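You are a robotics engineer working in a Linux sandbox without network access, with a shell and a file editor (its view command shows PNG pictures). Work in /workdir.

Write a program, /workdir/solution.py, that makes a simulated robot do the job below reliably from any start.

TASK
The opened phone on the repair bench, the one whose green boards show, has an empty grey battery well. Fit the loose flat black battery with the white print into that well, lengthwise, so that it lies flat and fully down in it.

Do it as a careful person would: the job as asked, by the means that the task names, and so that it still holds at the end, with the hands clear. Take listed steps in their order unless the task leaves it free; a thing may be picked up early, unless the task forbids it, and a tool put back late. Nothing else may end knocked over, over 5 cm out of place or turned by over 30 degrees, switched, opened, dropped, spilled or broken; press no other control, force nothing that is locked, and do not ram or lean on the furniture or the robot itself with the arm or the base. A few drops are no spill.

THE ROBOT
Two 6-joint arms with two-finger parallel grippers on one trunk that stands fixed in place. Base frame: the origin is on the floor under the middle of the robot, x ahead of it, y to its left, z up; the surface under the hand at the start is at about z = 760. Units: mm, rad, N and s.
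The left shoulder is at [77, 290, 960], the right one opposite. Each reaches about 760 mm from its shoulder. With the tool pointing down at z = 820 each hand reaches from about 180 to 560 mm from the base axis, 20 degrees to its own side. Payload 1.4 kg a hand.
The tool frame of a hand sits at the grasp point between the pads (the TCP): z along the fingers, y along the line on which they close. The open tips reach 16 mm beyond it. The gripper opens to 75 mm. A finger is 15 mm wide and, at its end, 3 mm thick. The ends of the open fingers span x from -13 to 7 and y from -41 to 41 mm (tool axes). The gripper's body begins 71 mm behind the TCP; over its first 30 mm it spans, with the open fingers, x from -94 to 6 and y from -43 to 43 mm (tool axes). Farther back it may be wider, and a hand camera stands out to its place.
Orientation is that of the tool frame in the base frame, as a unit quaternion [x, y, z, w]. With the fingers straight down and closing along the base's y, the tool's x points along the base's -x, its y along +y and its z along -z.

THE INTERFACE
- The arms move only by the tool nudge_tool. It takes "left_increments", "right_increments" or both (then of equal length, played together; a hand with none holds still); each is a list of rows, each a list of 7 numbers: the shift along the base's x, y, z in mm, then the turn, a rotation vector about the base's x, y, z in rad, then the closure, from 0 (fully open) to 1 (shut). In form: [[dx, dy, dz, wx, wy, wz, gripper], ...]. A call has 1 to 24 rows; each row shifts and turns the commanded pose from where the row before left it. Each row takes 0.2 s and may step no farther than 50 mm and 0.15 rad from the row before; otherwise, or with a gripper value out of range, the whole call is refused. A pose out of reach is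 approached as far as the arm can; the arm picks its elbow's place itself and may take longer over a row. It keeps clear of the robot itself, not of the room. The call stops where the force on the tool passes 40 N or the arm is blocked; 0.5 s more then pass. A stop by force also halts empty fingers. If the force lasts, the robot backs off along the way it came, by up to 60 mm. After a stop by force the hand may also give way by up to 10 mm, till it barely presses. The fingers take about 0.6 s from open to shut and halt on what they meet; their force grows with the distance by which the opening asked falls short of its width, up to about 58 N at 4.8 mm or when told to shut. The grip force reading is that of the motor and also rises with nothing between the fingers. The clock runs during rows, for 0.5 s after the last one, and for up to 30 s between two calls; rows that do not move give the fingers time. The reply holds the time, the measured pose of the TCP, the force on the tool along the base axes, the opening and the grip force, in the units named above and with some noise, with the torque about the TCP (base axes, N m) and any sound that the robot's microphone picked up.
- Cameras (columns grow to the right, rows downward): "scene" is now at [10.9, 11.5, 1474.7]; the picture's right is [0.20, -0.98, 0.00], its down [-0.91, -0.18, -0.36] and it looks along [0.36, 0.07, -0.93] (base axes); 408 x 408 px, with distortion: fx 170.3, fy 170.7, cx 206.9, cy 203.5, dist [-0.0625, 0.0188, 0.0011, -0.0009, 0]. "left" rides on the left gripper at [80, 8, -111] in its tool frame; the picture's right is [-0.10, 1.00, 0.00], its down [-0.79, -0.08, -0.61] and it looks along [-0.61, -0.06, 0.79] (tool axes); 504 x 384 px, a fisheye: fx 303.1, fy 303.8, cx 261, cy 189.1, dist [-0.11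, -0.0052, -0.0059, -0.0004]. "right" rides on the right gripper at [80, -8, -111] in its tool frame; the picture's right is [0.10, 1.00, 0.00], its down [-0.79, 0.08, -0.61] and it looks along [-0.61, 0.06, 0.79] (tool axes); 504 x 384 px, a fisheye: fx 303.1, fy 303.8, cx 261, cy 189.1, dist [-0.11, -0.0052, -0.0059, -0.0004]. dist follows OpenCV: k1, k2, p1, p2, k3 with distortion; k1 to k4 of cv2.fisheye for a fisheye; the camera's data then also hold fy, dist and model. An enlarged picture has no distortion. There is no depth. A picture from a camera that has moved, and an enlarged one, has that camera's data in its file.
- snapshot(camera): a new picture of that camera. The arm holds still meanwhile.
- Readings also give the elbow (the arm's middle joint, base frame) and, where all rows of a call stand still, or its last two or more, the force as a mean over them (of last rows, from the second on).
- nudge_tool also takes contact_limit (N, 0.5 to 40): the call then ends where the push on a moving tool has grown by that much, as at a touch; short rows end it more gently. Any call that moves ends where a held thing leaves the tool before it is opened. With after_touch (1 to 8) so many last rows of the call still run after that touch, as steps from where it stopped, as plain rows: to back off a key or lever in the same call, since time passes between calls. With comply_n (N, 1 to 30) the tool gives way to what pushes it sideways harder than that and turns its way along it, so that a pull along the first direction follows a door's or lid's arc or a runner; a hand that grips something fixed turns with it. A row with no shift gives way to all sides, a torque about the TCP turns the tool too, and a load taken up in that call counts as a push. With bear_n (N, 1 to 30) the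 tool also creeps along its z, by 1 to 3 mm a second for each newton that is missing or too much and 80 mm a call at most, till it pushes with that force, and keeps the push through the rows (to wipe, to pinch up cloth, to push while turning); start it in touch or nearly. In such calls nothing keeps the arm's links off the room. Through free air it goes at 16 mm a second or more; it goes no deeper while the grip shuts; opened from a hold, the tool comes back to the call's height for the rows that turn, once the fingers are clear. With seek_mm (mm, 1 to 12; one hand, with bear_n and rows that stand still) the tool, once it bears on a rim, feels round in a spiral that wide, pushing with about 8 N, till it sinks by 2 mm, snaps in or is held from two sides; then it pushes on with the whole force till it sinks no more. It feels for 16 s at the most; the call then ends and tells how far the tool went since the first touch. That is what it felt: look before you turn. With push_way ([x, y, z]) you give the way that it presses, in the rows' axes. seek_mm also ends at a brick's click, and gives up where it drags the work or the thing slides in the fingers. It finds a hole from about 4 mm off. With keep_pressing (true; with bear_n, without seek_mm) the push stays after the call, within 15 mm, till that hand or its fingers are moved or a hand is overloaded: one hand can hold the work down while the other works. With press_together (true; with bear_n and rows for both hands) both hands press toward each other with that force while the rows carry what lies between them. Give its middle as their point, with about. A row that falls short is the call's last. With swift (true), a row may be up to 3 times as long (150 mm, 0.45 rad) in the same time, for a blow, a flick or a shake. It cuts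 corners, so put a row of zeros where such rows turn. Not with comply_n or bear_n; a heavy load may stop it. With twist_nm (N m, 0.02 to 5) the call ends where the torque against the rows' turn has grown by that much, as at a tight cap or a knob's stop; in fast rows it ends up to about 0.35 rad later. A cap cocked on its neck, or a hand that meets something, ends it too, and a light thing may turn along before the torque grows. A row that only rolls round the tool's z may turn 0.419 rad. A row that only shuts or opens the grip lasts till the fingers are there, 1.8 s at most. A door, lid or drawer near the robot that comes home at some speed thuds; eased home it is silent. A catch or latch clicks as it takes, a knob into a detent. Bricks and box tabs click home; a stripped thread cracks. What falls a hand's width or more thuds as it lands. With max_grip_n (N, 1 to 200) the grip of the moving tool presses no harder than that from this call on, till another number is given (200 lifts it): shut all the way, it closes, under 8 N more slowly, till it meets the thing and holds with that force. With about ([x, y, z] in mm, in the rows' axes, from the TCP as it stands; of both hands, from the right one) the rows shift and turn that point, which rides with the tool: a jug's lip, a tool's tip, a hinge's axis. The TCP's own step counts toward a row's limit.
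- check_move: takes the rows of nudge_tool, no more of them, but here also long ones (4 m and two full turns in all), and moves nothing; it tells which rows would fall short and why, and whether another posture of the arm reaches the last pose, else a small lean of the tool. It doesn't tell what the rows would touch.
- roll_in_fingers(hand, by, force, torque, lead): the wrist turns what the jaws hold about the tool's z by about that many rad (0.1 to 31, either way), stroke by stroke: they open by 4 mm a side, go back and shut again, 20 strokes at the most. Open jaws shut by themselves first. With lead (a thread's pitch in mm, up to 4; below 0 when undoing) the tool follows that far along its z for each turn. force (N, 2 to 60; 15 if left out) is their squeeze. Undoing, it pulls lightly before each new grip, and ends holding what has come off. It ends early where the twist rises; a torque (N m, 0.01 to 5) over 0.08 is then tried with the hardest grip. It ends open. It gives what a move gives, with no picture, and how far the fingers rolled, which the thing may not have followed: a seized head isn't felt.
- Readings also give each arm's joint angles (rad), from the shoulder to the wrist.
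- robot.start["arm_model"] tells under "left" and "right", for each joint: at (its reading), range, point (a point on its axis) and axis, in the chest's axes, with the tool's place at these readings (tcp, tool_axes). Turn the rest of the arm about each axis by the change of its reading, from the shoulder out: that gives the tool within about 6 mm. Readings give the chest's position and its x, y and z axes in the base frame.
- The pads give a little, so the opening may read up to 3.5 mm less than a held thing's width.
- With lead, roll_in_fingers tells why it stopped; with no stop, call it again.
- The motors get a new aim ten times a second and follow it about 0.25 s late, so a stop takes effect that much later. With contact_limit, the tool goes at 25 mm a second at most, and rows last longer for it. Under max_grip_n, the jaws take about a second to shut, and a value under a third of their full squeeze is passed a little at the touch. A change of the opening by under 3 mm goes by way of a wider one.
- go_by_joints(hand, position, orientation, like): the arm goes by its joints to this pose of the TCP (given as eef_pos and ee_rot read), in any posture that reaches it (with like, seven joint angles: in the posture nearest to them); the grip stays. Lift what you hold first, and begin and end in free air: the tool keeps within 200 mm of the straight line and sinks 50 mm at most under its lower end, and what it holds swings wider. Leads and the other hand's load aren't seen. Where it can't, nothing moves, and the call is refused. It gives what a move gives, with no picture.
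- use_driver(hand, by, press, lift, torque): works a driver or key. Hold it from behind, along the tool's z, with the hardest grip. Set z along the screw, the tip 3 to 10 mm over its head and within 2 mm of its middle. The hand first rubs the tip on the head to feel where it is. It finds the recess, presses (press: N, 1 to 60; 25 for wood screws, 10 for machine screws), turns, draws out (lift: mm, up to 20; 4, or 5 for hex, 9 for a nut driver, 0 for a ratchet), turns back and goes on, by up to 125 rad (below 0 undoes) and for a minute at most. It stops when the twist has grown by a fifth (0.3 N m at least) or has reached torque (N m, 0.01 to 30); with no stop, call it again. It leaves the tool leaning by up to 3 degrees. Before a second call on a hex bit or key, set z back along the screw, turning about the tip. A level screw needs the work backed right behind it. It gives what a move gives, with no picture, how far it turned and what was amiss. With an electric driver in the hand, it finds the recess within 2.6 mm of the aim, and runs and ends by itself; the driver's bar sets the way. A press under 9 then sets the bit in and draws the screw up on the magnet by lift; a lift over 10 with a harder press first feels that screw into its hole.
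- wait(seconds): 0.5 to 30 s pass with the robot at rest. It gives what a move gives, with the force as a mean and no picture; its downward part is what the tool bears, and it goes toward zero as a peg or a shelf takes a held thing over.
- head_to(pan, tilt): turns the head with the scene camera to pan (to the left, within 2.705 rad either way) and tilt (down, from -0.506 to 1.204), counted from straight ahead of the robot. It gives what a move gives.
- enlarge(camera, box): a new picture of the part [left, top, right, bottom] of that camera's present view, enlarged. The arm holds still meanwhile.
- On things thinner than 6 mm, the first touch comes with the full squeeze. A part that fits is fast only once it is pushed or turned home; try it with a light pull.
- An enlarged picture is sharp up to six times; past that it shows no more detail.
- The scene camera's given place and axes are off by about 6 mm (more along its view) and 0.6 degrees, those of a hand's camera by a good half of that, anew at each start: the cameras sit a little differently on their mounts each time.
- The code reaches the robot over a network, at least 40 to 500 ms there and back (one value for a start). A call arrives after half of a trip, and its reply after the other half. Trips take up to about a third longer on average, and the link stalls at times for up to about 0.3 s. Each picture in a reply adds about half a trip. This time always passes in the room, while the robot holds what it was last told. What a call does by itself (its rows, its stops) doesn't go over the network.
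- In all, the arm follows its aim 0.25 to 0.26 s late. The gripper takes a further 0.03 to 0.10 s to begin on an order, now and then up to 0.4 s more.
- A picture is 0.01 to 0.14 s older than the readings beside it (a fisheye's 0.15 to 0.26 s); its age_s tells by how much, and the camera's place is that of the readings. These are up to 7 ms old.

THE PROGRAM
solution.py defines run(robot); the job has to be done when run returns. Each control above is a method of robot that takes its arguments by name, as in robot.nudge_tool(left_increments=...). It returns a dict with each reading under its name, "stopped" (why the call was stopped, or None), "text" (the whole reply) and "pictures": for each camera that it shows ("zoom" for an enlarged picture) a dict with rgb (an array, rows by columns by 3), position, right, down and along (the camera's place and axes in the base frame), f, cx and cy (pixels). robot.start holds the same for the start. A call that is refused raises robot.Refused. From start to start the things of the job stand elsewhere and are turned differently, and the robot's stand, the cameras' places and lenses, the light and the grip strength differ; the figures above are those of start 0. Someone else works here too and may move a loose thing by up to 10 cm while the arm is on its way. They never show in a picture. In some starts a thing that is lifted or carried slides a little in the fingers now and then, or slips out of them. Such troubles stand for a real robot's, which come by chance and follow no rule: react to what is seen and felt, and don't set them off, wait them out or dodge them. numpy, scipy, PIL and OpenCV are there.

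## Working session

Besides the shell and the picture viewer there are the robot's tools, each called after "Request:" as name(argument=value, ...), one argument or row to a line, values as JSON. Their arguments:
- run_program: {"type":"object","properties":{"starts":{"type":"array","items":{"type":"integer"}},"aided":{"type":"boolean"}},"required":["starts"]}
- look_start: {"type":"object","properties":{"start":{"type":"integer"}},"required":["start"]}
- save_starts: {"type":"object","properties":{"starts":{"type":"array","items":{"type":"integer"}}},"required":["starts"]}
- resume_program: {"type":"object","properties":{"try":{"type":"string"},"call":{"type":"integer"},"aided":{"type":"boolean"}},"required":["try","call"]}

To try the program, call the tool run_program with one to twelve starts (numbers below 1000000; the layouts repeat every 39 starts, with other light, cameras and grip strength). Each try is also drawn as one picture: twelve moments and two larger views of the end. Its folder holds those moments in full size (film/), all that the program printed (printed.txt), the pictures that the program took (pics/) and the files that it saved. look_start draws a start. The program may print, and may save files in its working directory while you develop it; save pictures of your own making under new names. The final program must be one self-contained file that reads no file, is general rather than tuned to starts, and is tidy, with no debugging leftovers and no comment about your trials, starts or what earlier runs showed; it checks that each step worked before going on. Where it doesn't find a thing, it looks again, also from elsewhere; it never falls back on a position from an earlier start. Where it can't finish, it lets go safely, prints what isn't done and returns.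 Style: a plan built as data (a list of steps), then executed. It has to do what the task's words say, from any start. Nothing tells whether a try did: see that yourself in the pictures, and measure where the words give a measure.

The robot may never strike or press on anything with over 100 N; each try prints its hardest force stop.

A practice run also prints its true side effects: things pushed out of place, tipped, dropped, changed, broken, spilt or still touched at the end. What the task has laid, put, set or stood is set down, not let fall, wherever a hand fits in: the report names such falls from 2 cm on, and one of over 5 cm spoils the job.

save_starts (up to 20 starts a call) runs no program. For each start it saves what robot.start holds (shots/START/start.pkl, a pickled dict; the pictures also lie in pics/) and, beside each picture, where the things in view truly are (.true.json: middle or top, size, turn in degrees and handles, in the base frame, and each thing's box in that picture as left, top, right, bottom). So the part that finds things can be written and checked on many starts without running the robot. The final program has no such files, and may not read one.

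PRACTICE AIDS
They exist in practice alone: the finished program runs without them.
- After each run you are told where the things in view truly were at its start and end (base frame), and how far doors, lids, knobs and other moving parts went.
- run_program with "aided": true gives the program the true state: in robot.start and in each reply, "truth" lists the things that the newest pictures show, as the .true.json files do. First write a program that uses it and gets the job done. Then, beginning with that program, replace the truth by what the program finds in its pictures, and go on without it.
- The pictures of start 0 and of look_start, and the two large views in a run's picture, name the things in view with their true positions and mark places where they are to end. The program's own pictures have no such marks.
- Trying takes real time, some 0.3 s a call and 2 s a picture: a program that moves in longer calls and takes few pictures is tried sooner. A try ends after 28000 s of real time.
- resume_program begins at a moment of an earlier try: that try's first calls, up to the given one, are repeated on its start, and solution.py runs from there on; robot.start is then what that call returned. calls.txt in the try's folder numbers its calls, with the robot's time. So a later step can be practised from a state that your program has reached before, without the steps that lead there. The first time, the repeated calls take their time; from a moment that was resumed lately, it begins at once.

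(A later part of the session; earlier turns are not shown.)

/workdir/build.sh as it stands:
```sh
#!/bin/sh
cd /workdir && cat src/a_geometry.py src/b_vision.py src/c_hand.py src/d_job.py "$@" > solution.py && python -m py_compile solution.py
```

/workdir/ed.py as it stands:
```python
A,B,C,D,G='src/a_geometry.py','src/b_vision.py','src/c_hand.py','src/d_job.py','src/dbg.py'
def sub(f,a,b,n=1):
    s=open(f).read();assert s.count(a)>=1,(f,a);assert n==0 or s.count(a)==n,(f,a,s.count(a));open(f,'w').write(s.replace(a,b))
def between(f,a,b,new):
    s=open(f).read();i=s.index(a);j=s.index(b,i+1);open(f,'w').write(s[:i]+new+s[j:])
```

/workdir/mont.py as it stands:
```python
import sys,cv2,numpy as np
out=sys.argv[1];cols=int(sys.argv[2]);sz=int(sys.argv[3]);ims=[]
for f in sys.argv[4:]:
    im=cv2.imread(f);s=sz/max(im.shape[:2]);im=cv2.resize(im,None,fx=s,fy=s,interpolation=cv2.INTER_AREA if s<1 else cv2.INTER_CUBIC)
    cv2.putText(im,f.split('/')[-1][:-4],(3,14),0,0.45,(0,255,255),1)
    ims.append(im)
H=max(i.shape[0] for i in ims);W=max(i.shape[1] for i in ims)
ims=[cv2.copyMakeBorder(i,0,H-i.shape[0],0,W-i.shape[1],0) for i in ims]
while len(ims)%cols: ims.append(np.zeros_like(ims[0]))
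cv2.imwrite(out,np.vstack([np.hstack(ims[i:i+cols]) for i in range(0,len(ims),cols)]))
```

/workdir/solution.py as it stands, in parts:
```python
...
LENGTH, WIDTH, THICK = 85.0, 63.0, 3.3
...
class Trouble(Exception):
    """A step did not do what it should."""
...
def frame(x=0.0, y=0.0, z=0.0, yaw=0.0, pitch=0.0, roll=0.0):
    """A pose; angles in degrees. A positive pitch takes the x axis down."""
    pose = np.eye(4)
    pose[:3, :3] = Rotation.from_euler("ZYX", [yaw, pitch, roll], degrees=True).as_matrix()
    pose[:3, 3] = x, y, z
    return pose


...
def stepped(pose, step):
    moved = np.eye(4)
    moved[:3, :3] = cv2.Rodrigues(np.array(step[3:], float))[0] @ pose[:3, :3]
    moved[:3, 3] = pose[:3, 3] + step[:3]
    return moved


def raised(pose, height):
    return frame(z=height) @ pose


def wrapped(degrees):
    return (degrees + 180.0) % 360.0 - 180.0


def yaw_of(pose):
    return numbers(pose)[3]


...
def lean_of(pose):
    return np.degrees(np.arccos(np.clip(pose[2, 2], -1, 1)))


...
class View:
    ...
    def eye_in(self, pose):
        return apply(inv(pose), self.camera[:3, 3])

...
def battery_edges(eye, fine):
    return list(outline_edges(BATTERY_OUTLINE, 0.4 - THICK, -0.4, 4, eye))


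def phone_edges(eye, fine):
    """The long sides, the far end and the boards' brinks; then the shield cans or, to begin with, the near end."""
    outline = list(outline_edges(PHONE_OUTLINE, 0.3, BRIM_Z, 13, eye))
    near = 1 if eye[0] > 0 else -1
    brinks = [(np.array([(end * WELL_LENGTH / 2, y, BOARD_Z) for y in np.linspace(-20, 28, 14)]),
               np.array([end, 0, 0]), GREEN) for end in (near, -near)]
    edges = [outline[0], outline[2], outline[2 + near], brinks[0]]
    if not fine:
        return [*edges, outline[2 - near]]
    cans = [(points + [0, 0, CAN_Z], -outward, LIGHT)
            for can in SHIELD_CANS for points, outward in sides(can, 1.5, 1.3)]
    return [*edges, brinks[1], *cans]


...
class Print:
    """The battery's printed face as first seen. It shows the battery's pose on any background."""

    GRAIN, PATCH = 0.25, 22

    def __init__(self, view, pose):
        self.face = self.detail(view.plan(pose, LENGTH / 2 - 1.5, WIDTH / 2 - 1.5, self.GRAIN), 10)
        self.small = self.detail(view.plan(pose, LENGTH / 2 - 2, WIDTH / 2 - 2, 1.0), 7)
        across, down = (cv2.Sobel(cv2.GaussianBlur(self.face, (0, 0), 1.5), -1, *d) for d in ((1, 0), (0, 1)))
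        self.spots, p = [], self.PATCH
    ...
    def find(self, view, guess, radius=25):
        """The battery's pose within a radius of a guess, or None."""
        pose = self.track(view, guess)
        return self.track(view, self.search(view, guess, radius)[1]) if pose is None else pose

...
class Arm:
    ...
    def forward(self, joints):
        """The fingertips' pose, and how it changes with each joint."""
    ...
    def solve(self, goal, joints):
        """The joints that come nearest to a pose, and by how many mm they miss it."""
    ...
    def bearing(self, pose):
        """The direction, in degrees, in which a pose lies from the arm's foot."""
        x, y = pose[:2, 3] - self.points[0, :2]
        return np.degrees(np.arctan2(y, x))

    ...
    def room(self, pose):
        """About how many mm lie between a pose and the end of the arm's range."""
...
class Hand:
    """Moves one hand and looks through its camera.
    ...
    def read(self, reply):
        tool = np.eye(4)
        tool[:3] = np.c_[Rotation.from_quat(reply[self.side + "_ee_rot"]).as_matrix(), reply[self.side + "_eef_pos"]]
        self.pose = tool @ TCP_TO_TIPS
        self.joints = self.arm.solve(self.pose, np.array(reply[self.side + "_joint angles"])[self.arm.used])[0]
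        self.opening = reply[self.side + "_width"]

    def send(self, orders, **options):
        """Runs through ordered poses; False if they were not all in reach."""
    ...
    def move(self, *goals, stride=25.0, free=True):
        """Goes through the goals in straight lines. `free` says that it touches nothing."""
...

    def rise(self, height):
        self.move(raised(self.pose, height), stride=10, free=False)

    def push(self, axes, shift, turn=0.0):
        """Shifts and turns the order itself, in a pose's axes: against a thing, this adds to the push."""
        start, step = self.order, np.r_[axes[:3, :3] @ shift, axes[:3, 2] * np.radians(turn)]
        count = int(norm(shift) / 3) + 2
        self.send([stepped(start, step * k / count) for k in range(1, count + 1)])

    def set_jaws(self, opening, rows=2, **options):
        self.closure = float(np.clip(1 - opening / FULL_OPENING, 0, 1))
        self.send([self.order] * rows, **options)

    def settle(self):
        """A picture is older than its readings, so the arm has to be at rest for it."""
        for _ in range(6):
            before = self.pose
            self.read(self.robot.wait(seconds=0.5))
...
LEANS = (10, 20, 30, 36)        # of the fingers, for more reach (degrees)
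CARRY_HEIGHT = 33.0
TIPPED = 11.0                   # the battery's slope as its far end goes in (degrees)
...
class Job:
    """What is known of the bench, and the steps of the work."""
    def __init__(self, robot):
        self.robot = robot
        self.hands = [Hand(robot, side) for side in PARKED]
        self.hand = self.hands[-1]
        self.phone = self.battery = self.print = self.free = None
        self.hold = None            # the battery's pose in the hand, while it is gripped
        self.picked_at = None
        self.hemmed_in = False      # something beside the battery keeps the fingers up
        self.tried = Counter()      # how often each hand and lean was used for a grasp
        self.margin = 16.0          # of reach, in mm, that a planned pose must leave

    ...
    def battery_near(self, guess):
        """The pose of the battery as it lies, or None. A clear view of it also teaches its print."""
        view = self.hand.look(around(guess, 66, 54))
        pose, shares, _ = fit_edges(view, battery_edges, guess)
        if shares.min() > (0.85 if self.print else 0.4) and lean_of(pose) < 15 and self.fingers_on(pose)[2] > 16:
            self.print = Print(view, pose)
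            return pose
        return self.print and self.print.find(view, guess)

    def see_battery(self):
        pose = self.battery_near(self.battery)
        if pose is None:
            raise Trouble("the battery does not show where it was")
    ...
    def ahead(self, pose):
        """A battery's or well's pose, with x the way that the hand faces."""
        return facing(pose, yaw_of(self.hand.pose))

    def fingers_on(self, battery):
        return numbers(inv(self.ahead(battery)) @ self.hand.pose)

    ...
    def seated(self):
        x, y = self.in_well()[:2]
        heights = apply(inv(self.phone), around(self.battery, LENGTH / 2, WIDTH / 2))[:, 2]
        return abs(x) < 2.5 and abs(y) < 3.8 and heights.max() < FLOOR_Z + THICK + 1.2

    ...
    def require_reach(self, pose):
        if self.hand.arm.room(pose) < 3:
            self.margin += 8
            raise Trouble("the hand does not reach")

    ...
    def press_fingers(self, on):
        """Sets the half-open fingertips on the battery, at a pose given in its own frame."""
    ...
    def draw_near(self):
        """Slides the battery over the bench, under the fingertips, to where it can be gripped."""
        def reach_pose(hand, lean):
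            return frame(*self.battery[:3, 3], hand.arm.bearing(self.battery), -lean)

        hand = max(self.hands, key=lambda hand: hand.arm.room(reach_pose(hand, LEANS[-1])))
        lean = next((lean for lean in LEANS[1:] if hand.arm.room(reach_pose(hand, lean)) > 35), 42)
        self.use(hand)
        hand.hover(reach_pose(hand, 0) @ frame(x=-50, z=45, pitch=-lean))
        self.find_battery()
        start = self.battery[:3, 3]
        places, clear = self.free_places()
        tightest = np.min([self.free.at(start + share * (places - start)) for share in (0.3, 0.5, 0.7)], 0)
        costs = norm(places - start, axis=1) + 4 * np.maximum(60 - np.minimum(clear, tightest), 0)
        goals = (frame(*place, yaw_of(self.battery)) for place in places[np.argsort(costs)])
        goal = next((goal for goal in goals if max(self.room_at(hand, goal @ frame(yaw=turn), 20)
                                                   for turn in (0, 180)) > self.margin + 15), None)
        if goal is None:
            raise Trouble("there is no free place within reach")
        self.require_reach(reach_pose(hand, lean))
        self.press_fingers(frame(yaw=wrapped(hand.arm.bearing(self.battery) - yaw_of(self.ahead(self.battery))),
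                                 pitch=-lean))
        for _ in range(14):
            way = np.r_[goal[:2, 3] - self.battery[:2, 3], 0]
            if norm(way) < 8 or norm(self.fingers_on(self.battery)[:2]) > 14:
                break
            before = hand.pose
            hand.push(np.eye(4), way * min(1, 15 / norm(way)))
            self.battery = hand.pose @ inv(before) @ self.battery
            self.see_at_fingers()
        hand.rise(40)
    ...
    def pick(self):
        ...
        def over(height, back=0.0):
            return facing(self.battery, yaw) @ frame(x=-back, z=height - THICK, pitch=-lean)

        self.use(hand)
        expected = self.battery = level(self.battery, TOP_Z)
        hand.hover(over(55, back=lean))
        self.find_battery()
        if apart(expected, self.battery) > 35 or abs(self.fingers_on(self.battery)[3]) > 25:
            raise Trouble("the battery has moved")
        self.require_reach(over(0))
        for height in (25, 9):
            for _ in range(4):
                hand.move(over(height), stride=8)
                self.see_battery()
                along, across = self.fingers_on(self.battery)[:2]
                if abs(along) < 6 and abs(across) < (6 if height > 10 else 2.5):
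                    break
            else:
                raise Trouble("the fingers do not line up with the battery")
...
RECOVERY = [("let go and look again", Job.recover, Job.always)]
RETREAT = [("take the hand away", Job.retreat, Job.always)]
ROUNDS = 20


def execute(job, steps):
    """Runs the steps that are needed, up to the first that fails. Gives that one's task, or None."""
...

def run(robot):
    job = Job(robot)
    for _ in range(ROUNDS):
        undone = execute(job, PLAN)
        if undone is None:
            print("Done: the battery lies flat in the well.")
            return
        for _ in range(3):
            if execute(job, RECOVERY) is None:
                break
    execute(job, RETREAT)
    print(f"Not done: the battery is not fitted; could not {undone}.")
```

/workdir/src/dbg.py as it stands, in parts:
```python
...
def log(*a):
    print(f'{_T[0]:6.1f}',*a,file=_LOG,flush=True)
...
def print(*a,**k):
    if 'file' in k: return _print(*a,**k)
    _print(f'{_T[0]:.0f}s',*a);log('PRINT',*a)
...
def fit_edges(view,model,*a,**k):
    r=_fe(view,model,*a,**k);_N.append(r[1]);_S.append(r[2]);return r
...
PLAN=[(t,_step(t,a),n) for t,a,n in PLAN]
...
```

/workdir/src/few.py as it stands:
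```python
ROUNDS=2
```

```bash
cd /workdir && python - <<'E'
from ed import *
# the print
sub(B,'''def phone_edges(eye, fine):''','''def battery_far_edges(eye, fine):
    """Without the near end, whose foot is hard to tell from its shadow."""
    edges = battery_edges(eye, fine)
    del edges[1 if eye[0] > 0 else 3]
    return edges


def phone_edges(eye, fine):''')
sub(B,'''"""The battery's printed face as first seen. It shows the battery's pose on any background."""''','''"""The battery's printed face as seen on the bench. It shows the battery's pose on any background."""''')
between(D,'''        pose, shares, _ = fit_edges(view, battery_edges, guess)
''','''        return self.print and self.print.find(view, guess)''','''        pose, shares, _ = fit_edges(view, battery_edges, guess)
        if shares.min() > (0.6 if self.print else 0.4) and lean_of(pose) < 15 and self.fingers_on(pose)[2] > 16:
            pose, shares, _ = fit_edges(view, battery_far_edges, pose)
            sideways = max(0.0, abs(view.eye_in(pose)[1]) - WIDTH / 2)
            worth = min(shares.min(), 0.9) - 0.005 * sideways
            if worth >= self.print_worth:
                self.print, self.print_worth = Print(view, pose), worth
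                return pose
''')
sub(D,'''        self.hold = None            # the''','''        self.print_worth = -np.inf  # how good the view was that the print was taken from
        self.hold = None            # the''')
sub(D,"FLOOR_Z + THICK + 1.2","FLOOR_Z + THICK + 2")
# the arm
between(C,'''    def rise(self, height):''','''    def set_jaws''','''    def rise(self, height):
        top = self.pose[2, 3] + height
        self.move(raised(self.pose, height), stride=10, free=False)
        for _ in range(4):
            if self.pose[2, 3] > top - 6:
                return
            self.push(np.eye(4), [0, 0, top - self.pose[2, 3]])
        raise Trouble("the hand does not rise")

    def push(self, axes, shift, turn=0.0):
        """Shifts and turns the order itself, in a pose's axes: against a thing, this adds to the push."""
        step = np.r_[axes[:3, :3] @ shift, axes[:3, 2] * np.radians(turn)]
        count = int(norm(shift) / 3) + 2
        orders = [stepped(self.order, step * k / count) for k in range(1, count + 1)]
        self.send([self.arm.forward(self.arm.solve(order, self.joints)[0])[0] for order in orders])

''')
sub(D,"CARRY_HEIGHT = 33.0","CARRY_HEIGHT = 37.0")
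sub(D,'''        self.require_reach(over(0))
''','''        while lean < LEANS[-1] and hand.arm.room(over(0)) < 12:
            lean += 2
        self.require_reach(over(0))
''')
sub(D,"hand.arm.room(reach_pose(hand, lean)) > 35), 42)","hand.arm.room(reach_pose(hand, lean)) > self.margin + 15), 42)")
sub(D,'''        self.require_reach(reach_pose(hand, lean))
        self.press_fingers(frame(yaw=wrapped(hand.arm.bearing(self.battery) - yaw_of(self.ahead(self.battery))),
                                 pitch=-lean))
''','''        on = frame(yaw=wrapped(hand.arm.bearing(self.battery) - yaw_of(self.ahead(self.battery))), pitch=-lean)
        self.require_reach(self.ahead(self.battery) @ on)
        self.press_fingers(on)
''')
sub(D,"ROUNDS = 20\n","TRIES = 8   # for each step\n")
s=open(D).read();i=s.index('def run(robot)')
s=s[:i]+'''def run(robot):
    job, failures = Job(robot), Counter()
    while (undone := execute(job, PLAN)) is not None:
        failures[undone] += 1
        for _ in range(3):
            if execute(job, RECOVERY) is None:
                break
        if failures[undone] == TRIES:
            execute(job, RETREAT)
            print(f"Not done: the battery is not fitted; could not {undone}.")
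            return
    print("Done: the battery lies flat in the well.")
'''
open(D,'w').write(s)
# logging
open(G,'a').write('''_send=Hand.send
def _sd(self,orders,**k):
    r=_send(self,orders,**k)
    if self.joints[2]<0.85: log('  elbow',round(self.joints[2],2))
    return r
Hand.send=_sd
_rise=Hand.rise
def _rs(self,h):
    z=self.pose[2,3];_rise(self,h);log('  rise',round(h),round(self.pose[2,3]-z,1))
Hand.rise=_rs
''')
E
./build.sh && awk 'length>120{print FILENAME":"FNR": "length}' solution.py; ./build.sh src/dbg.py
```

```text
(no output)
```

Request:
run_program(
  starts=[119,155,52,57,40,67],
  aided=true,
)

```text
start 119: the program ran to its end; ended at 116 s after 81 calls; force stops 0; side effects: none; picture: runs/030_start119/film.png
truly, at the start (base frame, mm): fitted battery middle [537.0, -100.0, 762.0], turned 138.0 degrees; phone battery well top [373.0, 65.0, 762.0], turned 135.0 degrees; opened phone middle [382.0, 57.0, 763.0], turned 135.0 degrees; steel parts dish middle [481.0, 163.0, 768.0], turned 135.0 degrees; flux tin lid middle [343.0, 315.0, 776.0], turned 135.0 degrees; flux tin middle [343.0, 315.0, 768.0], turned 135.0 degrees; straight tweezers leg middle [537.0, 208.0, 764.0], turned to -0.0 degrees (shut 0.0, open 2.0); straight tweezers middle [529.0, 216.0, 761.0], turned 133.0 degrees; nylon spudger middle [429.0, 316.0, 762.0], turned 137.0 degrees; inner cover middle [594.0, -255.0, 761.0], turned 135.0 degrees; yellow screen cloth middle [582.0, 70.0, 761.0]; SIM card tray middle [509.0, 296.0, 764.0], turned 136.0 degrees; opening pick middle [449.0, 363.0, 763.0], turned -175.0 degrees; SIM card tray middle [532.0, 307.0, 764.0], turned 138.0 degrees; opening pick middle [495.0, 367.0, 763.0], turned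 135.0 degrees; SIM card tray middle [551.0, 321.0, 764.0], turned 124.0 degrees
truly, at the end (base frame, mm): fitted battery middle [374.0, 64.0, 764.0], turned 136.0 degrees; phone battery well top [373.0, 65.0, 762.0], turned 135.0 degrees; glass dish middle [247.0, 445.0, 775.0], turned 135.0 degrees; flux tin lid middle [343.0, 315.0, 776.0], turned 135.0 degrees; flux tin middle [343.0, 315.0, 768.0], turned 135.0 degrees; suction cup middle [350.0, 487.0, 781.0], turned 165.0 degrees; speaker module middle [394.0, 415.0, 765.0], turned 125.0 degrees; battery tester middle [159.0, 513.0, 767.0], turned 135.0 degrees; camera module middle [421.0, 431.0, 765.0], turned 155.0 degrees; nylon spudger middle [429.0, 316.0, 762.0], turned 137.0 degrees; opening pick middle [449.0, 363.0, 763.0], turned -175.0 degrees; green bottle cap middle [493.0, 423.0, 766.0], turned 135.0 degrees; opening pick middle [495.0, 367.0, 763.0], turned 135.0 degrees; dark parts pot middle [368.0, 612.0, 778.0], turned 135.0 degrees; white cleaning brush middle [447.0, 571.0, 770.0], turned -117.0 degrees; blue flux brush middle [414.0, 594.0, 766.0], turned 140.0 degrees
truly, parts that move: straight tweezers leg turns from 0 (shut) to 2 (open) degrees: -0 at the start, -0 to -0 on the way, -0 at the end; battery test button slides from 0 (shut) to 2 (open) mm: -0 at the start, -0 to -0 on the way, -0 at the end
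30s Could not pick up the battery: the battery has moved.
116s Done: the battery lies flat in the well.

start 155: the program ran to its end; ended at 108 s after 71 calls; force stops 0; side effects: none; picture: runs/030_start155/film.png
truly, at the start (base frame, mm): fitted battery middle [527.0, -166.0, 762.0], turned -62.0 degrees; phone battery well top [409.0, 30.0, 762.0], turned 135.0 degrees; opened phone middle [417.0, 21.0, 763.0], turned 135.0 degrees; inner cover middle [629.0, -290.0, 761.0], turned 135.0 degrees; flux tin lid middle [378.0, 279.0, 776.0], turned 135.0 degrees; flux tin middle [378.0, 279.0, 768.0], turned 135.0 degrees; steel parts dish middle [516.0, 127.0, 768.0], turned 135.0 degrees; nylon spudger middle [465.0, 281.0, 762.0], turned 137.0 degrees; straight tweezers leg middle [572.0, 173.0, 764.0], turned to -0.0 degrees (shut 0.0, open 2.0); glass dish middle [283.0, 410.0, 775.0], turned 135.0 degrees; straight tweezers middle [564.0, 181.0, 761.0], turned 133.0 degrees; opening pick middle [484.0, 328.0, 763.0], turned -175.0 degrees; SIM card tray middle [544.0, 260.0, 764.0], turned 136.0 degrees; cracked screen glass middle [707.0, -106.0, 769.0], turned -134.0 degrees; speaker module middle [429.0, 380.0, 765.0], turned 125.0 degrees; cracked phone middle [707.0, -106.0, 764.0], turned -134.0 degrees
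truly, at the end (base frame, mm): fitted battery middle [409.0, 29.0, 764.0], turned -45.0 degrees; phone battery well top [409.0, 30.0, 762.0], turned 135.0 degrees; glass dish middle [283.0, 410.0, 775.0], turned 135.0 degrees; battery tester middle [194.0, 477.0, 767.0], turned 135.0 degrees; suction cup middle [385.0, 452.0, 781.0], turned 165.0 degrees; flux tin lid middle [378.0, 279.0, 776.0], turned 135.0 degrees; battery test button middle [197.0, 523.0, 775.0], slid to -0.0 (shut 0.0, open 2.0); flux tin middle [378.0, 279.0, 768.0], turned 135.0 degrees; speaker module middle [429.0, 380.0, 765.0], turned 125.0 degrees; camera module middle [457.0, 395.0, 765.0], turned 155.0 degrees; nylon spudger middle [465.0, 281.0, 762.0], turned 137.0 degrees; dark parts pot middle [404.0, 576.0, 778.0], turned 135.0 degrees; opening pick middle [484.0, 328.0, 763.0], turned -175.0 degrees; solder reel middle [71.0, 537.0, 772.0], turned 135.0 degrees; blue flux brush middle [449.0, 558.0, 766.0], turned 140.0 degrees; white cleaning brush middle [483.0, 536.0, 770.0], turned -117.0 degrees
truly, parts that move: straight tweezers leg turns from 0 (shut) to 2 (open) degrees: -0 at the start, -0 to -0 on the way, -0 at the end; battery test button slides from 0 (shut) to 2 (open) mm: -0 at the start, -0 to -0 on the way, -0 at the end
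108s Done: the battery lies flat in the well.

start 52: the program ran to its end; ended at 163 s after 94 calls; force stops 0; side effects: none; picture: runs/030_start52/film.png
truly, at the start (base frame, mm): fitted battery middle [608.0, -100.0, 762.0], turned -47.0 degrees; phone battery well top [444.0, 65.0, 762.0], turned 135.0 degrees; opened phone middle [453.0, 57.0, 763.0], turned 135.0 degrees; flux tin lid middle [414.0, 315.0, 776.0], turned 135.0 degrees; flux tin middle [414.0, 315.0, 768.0], turned 135.0 degrees; steel parts dish middle [552.0, 163.0, 768.0], turned 135.0 degrees; nylon spudger middle [500.0, 316.0, 762.0], turned 137.0 degrees; inner cover middle [665.0, -255.0, 761.0], turned 135.0 degrees; straight tweezers leg middle [608.0, 208.0, 764.0], turned to -0.0 degrees (shut 0.0, open 2.0); glass dish middle [318.0, 445.0, 775.0], turned 135.0 degrees; straight tweezers middle [600.0, 216.0, 761.0], turned 133.0 degrees; opening pick middle [520.0, 363.0, 763.0], turned -175.0 degrees; SIM card tray middle [580.0, 296.0, 764.0], turned 136.0 degrees; speaker module middle [465.0, 415.0, 765.0], turned 125.0 degrees; SIM card tray middle [603.0, 307.0, 764.0], turned 138.0 degrees; opening pick middle [566.0, 367.0, 763.0], turned 135.0 degrees
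truly, at the end (base frame, mm): fitted battery middle [608.0, -100.0, 762.0], turned -47.0 degrees; phone battery well top [444.0, 65.0, 762.0], turned 135.0 degrees; glass dish middle [318.0, 445.0, 775.0], turned 135.0 degrees; battery tester middle [230.0, 513.0, 767.0], turned 135.0 degrees; flux tin lid middle [414.0, 315.0, 776.0], turned 135.0 degrees; flux tin middle [414.0, 315.0, 768.0], turned 135.0 degrees; battery test button middle [232.0, 559.0, 775.0], slid to -0.0 (shut 0.0, open 2.0); suction cup middle [421.0, 487.0, 781.0], turned 165.0 degrees; speaker module middle [465.0, 415.0, 765.0], turned 125.0 degrees; camera module middle [492.0, 431.0, 765.0], turned 155.0 degrees; nylon spudger middle [500.0, 316.0, 762.0], turned 137.0 degrees; opening pick middle [520.0, 363.0, 763.0], turned -175.0 degrees; dark parts pot middle [439.0, 612.0, 778.0], turned 135.0 degrees; blue flux brush middle [484.0, 594.0, 766.0], turned 140.0 degrees; green bottle cap middle [564.0, 423.0, 766.0], turned 135.0 degrees; opening pick middle [566.0, 367.0, 763.0], turned 135.0 degrees
truly, parts that move: straight tweezers leg turns from 0 (shut) to 2 (open) degrees: -0 at the start, -0 to -0 on the way, -0 at the end; battery test button slides from 0 (shut) to 2 (open) mm: -0 at the start, -0 to -0 on the way, -0 at the end
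22s Could not slide the battery to where it can be gripped: the battery is not where it was.
41s Could not slide the battery to where it can be gripped: the battery is not where it was.
59s Could not slide the battery to where it can be gripped: the battery is not where it was.
77s Could not slide the battery to where it can be gripped: the battery is not where it was.
97s Could not slide the battery to where it can be gripped: the battery is not where it was.
116s Could not slide the battery to where it can be gripped: the battery is not where it was.
136s Could not slide the battery to where it can be gripped: the battery is not where it was.
155s Could not slide the battery to where it can be gripped: the battery is not where it was.
163s Not done: the battery is not fitted; could not slide the battery to where it can be gripped.

start 57: the program ran to its end; ended at 146 s after 108 calls; force stops 0; side effects: none; picture: runs/030_start57/film.png
truly, at the start (base frame, mm): fitted battery middle [566.0, -97.0, 762.0], turned -36.0 degrees; phone battery well top [338.0, 101.0, 762.0], turned 135.0 degrees; opened phone middle [346.0, 92.0, 763.0], turned 135.0 degrees; steel parts dish middle [445.0, 198.0, 768.0], turned 135.0 degrees; flux tin lid middle [308.0, 350.0, 776.0], turned 135.0 degrees; flux tin middle [308.0, 350.0, 768.0], turned 135.0 degrees; nylon spudger middle [394.0, 351.0, 762.0], turned 137.0 degrees; straight tweezers leg middle [501.0, 243.0, 764.0], turned to -0.0 degrees (shut 0.0, open 2.0); straight tweezers middle [494.0, 252.0, 761.0], turned 133.0 degrees; SIM card tray middle [474.0, 331.0, 764.0], turned 136.0 degrees; yellow screen cloth middle [547.0, 105.0, 761.0]; opening pick middle [414.0, 399.0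, 763.0], turned -175.0 degrees; SIM card tray middle [496.0, 342.0, 764.0], turned 138.0 degrees; opening pick middle [460.0, 402.0, 763.0], turned 135.0 degrees; SIM card tray middle [516.0, 357.0, 764.0], turned 124.0 degrees; speaker module middle [359.0, 450.0, 765.0], turned 125.0 degrees
truly, at the end (base frame, mm): fitted battery middle [336.0, 100.0, 764.0], turned 135.0 degrees; phone battery well top [338.0, 101.0, 762.0], turned 135.0 degrees; flux tin lid middle [308.0, 350.0, 776.0], turned 135.0 degrees; flux tin middle [308.0, 350.0, 768.0], turned 135.0 degrees; glass dish middle [212.0, 481.0, 775.0], turned 135.0 degrees; speaker module middle [359.0, 450.0, 765.0], turned 125.0 degrees; nylon spudger middle [394.0, 351.0, 762.0], turned 137.0 degrees; suction cup middle [315.0, 523.0, 781.0], turned 165.0 degrees; camera module middle [386.0, 466.0, 765.0], turned 155.0 degrees; opening pick middle [414.0, 399.0, 763.0], turned -175.0 degrees; opening pick middle [460.0, 402.0, 763.0], turned 135.0 degrees; green bottle cap middle [458.0, 458.0, 766.0], turned 135.0 degrees; battery tester middle [124.0, 548.0, 767.0], turned 135.0 degrees; SIM card tray middle [474.0, 331.0, 764.0], turned 136.0 degrees; peg jaw middle [492.0, 436.0, 767.0], turned to -0.0 degrees (shut 0.0, open 24.0); green clamp peg middle [492.0, 441.0, 767.0], turned 177.0 degrees
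truly, parts that move: straight tweezers leg turns from 0 (shut) to 2 (open) degrees: -0 at the start, -0 to -0 on the way, -0 at the end; peg jaw turns from 0 (shut) to 24 (open) degrees: -0 at the start, -0 to -0 on the way, -0 at the end
58s Could not carry the battery over the well: stopped in row 17 (right hand): the held thing left the tool.
145s Done: the battery lies flat in the well.

start 40: the program ran to its end; ended at 91 s after 62 calls; force stops 0; side effects: none; picture: runs/030_start40/film.png
truly, at the start (base frame, mm): fitted battery middle [510.0, -70.0, 762.0], turned -27.0 degrees; phone battery well top [373.0, 136.0, 762.0], turned 135.0 degrees; opened phone middle [382.0, 127.0, 763.0], turned 135.0 degrees; steel parts dish middle [481.0, 233.0, 768.0], turned 135.0 degrees; flux tin lid middle [343.0, 385.0, 776.0], turned 135.0 degrees; flux tin middle [343.0, 385.0, 768.0], turned 135.0 degrees; straight tweezers leg middle [537.0, 279.0, 764.0], turned to -0.0 degrees (shut 0.0, open 2.0); straight tweezers middle [529.0, 287.0, 761.0], turned 133.0 degrees; yellow screen cloth middle [582.0, 140.0, 761.0]; nylon spudger middle [429.0, 387.0, 762.0], turned 137.0 degrees; SIM card tray middle [509.0, 366.0, 764.0], turned 136.0 degrees; inner cover middle [594.0, -184.0, 761.0], turned 135.0 degrees; opening pick middle [449.0, 434.0, 763.0], turned -175.0 degrees; SIM card tray middle [532.0, 378.0, 764.0], turned 138.0 degrees; opening pick middle [495.0, 438.0, 763.0], turned 135.0 degrees; SIM card tray middle [551.0, 392.0, 764.0], turned 124.0 degrees
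truly, at the end (base frame, mm): fitted battery middle [375.0, 136.0, 764.0], turned -45.0 degrees; phone battery well top [373.0, 136.0, 762.0], turned 135.0 degrees; flux tin lid middle [343.0, 385.0, 776.0], turned 135.0 degrees; flux tin middle [343.0, 385.0, 768.0], turned 135.0 degrees; glass dish middle [247.0, 516.0, 775.0], turned 135.0 degrees; nylon spudger middle [429.0, 387.0, 762.0], turned 137.0 degrees; speaker module middle [394.0, 486.0, 765.0], turned 125.0 degrees; suction cup middle [350.0, 558.0, 781.0], turned 165.0 degrees; opening pick middle [449.0, 434.0, 763.0], turned -175.0 degrees; camera module middle [421.0, 501.0, 765.0], turned 155.0 degrees; battery tester middle [159.0, 583.0, 767.0], turned 135.0 degrees; opening pick middle [495.0, 438.0, 763.0], turned 135.0 degrees; SIM card tray middle [509.0, 366.0, 764.0], turned 136.0 degrees; green bottle cap middle [493.0, 494.0, 766.0], turned 135.0 degrees; steel parts dish middle [481.0, 233.0, 768.0], turned 135.0 degrees; SIM card tray middle [532.0, 378.0, 764.0], turned 138.0 degrees
truly, parts that move: straight tweezers leg turns from 0 (shut) to 2 (open) degrees: -0 at the start, -0 to -0 on the way, -0 at the end
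91s Done: the battery lies flat in the well.

start 67: the program ran to its end; ended at 141 s after 93 calls; force stops 0; side effects: none; picture: runs/030_start67/film.png
truly, at the start (base frame, mm): fitted battery middle [556.0, -169.0, 762.0], turned -110.0 degrees; phone battery well top [409.0, 30.0, 762.0], turned 135.0 degrees; opened phone middle [417.0, 21.0, 763.0], turned 135.0 degrees; flux tin lid middle [378.0, 279.0, 776.0], turned 135.0 degrees; flux tin middle [378.0, 279.0, 768.0], turned 135.0 degrees; steel parts dish middle [516.0, 127.0, 768.0], turned 135.0 degrees; nylon spudger middle [465.0, 281.0, 762.0], turned 137.0 degrees; straight tweezers leg middle [572.0, 173.0, 764.0], turned to -0.0 degrees (shut 0.0, open 2.0); straight tweezers middle [564.0, 181.0, 761.0], turned 133.0 degrees; SIM card tray middle [544.0, 260.0, 764.0], turned 136.0 degrees; opening pick middle [484.0, 328.0, 763.0], turned -175.0 degrees; yellow screen cloth middle [618.0, 34.0, 761.0]; glass dish middle [283.0, 410.0, 775.0], turned 135.0 degrees; speaker module middle [429.0, 380.0, 765.0], turned 125.0 degrees; SIM card tray middle [567.0, 271.0, 764.0], turned 138.0 degrees; opening pick middle [531.0, 332.0, 763.0], turned 135.0 degrees
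truly, at the end (base frame, mm): fitted battery middle [409.0, 29.0, 764.0], turned 135.0 degrees; phone battery well top [409.0, 30.0, 762.0], turned 135.0 degrees; glass dish middle [283.0, 410.0, 775.0], turned 135.0 degrees; battery tester middle [194.0, 477.0, 767.0], turned 135.0 degrees; flux tin lid middle [378.0, 279.0, 776.0], turned 135.0 degrees; suction cup middle [385.0, 452.0, 781.0], turned 165.0 degrees; battery test button middle [197.0, 523.0, 775.0], slid to -0.0 (shut 0.0, open 2.0); flux tin middle [378.0, 279.0, 768.0], turned 135.0 degrees; speaker module middle [429.0, 380.0, 765.0], turned 125.0 degrees; camera module middle [457.0, 395.0, 765.0], turned 155.0 degrees; nylon spudger middle [465.0, 281.0, 762.0], turned 137.0 degrees; opening pick middle [484.0, 328.0, 763.0], turned -175.0 degrees; dark parts pot middle [404.0, 576.0, 778.0], turned 135.0 degrees; solder reel middle [71.0, 537.0, 772.0], turned 135.0 degrees; blue flux brush middle [449.0, 558.0, 766.0], turned 140.0 degrees; white cleaning brush middle [483.0, 536.0, 770.0], turned -117.0 degrees
truly, parts that move: straight tweezers leg turns from 0 (shut) to 2 (open) degrees: -0 at the start, -0 to -0 on the way, -0 at the end; battery test button slides from 0 (shut) to 2 (open) mm: -0 at the start, -0 to -0 on the way, -0 at the end
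140s Done: the battery lies flat in the well.
```

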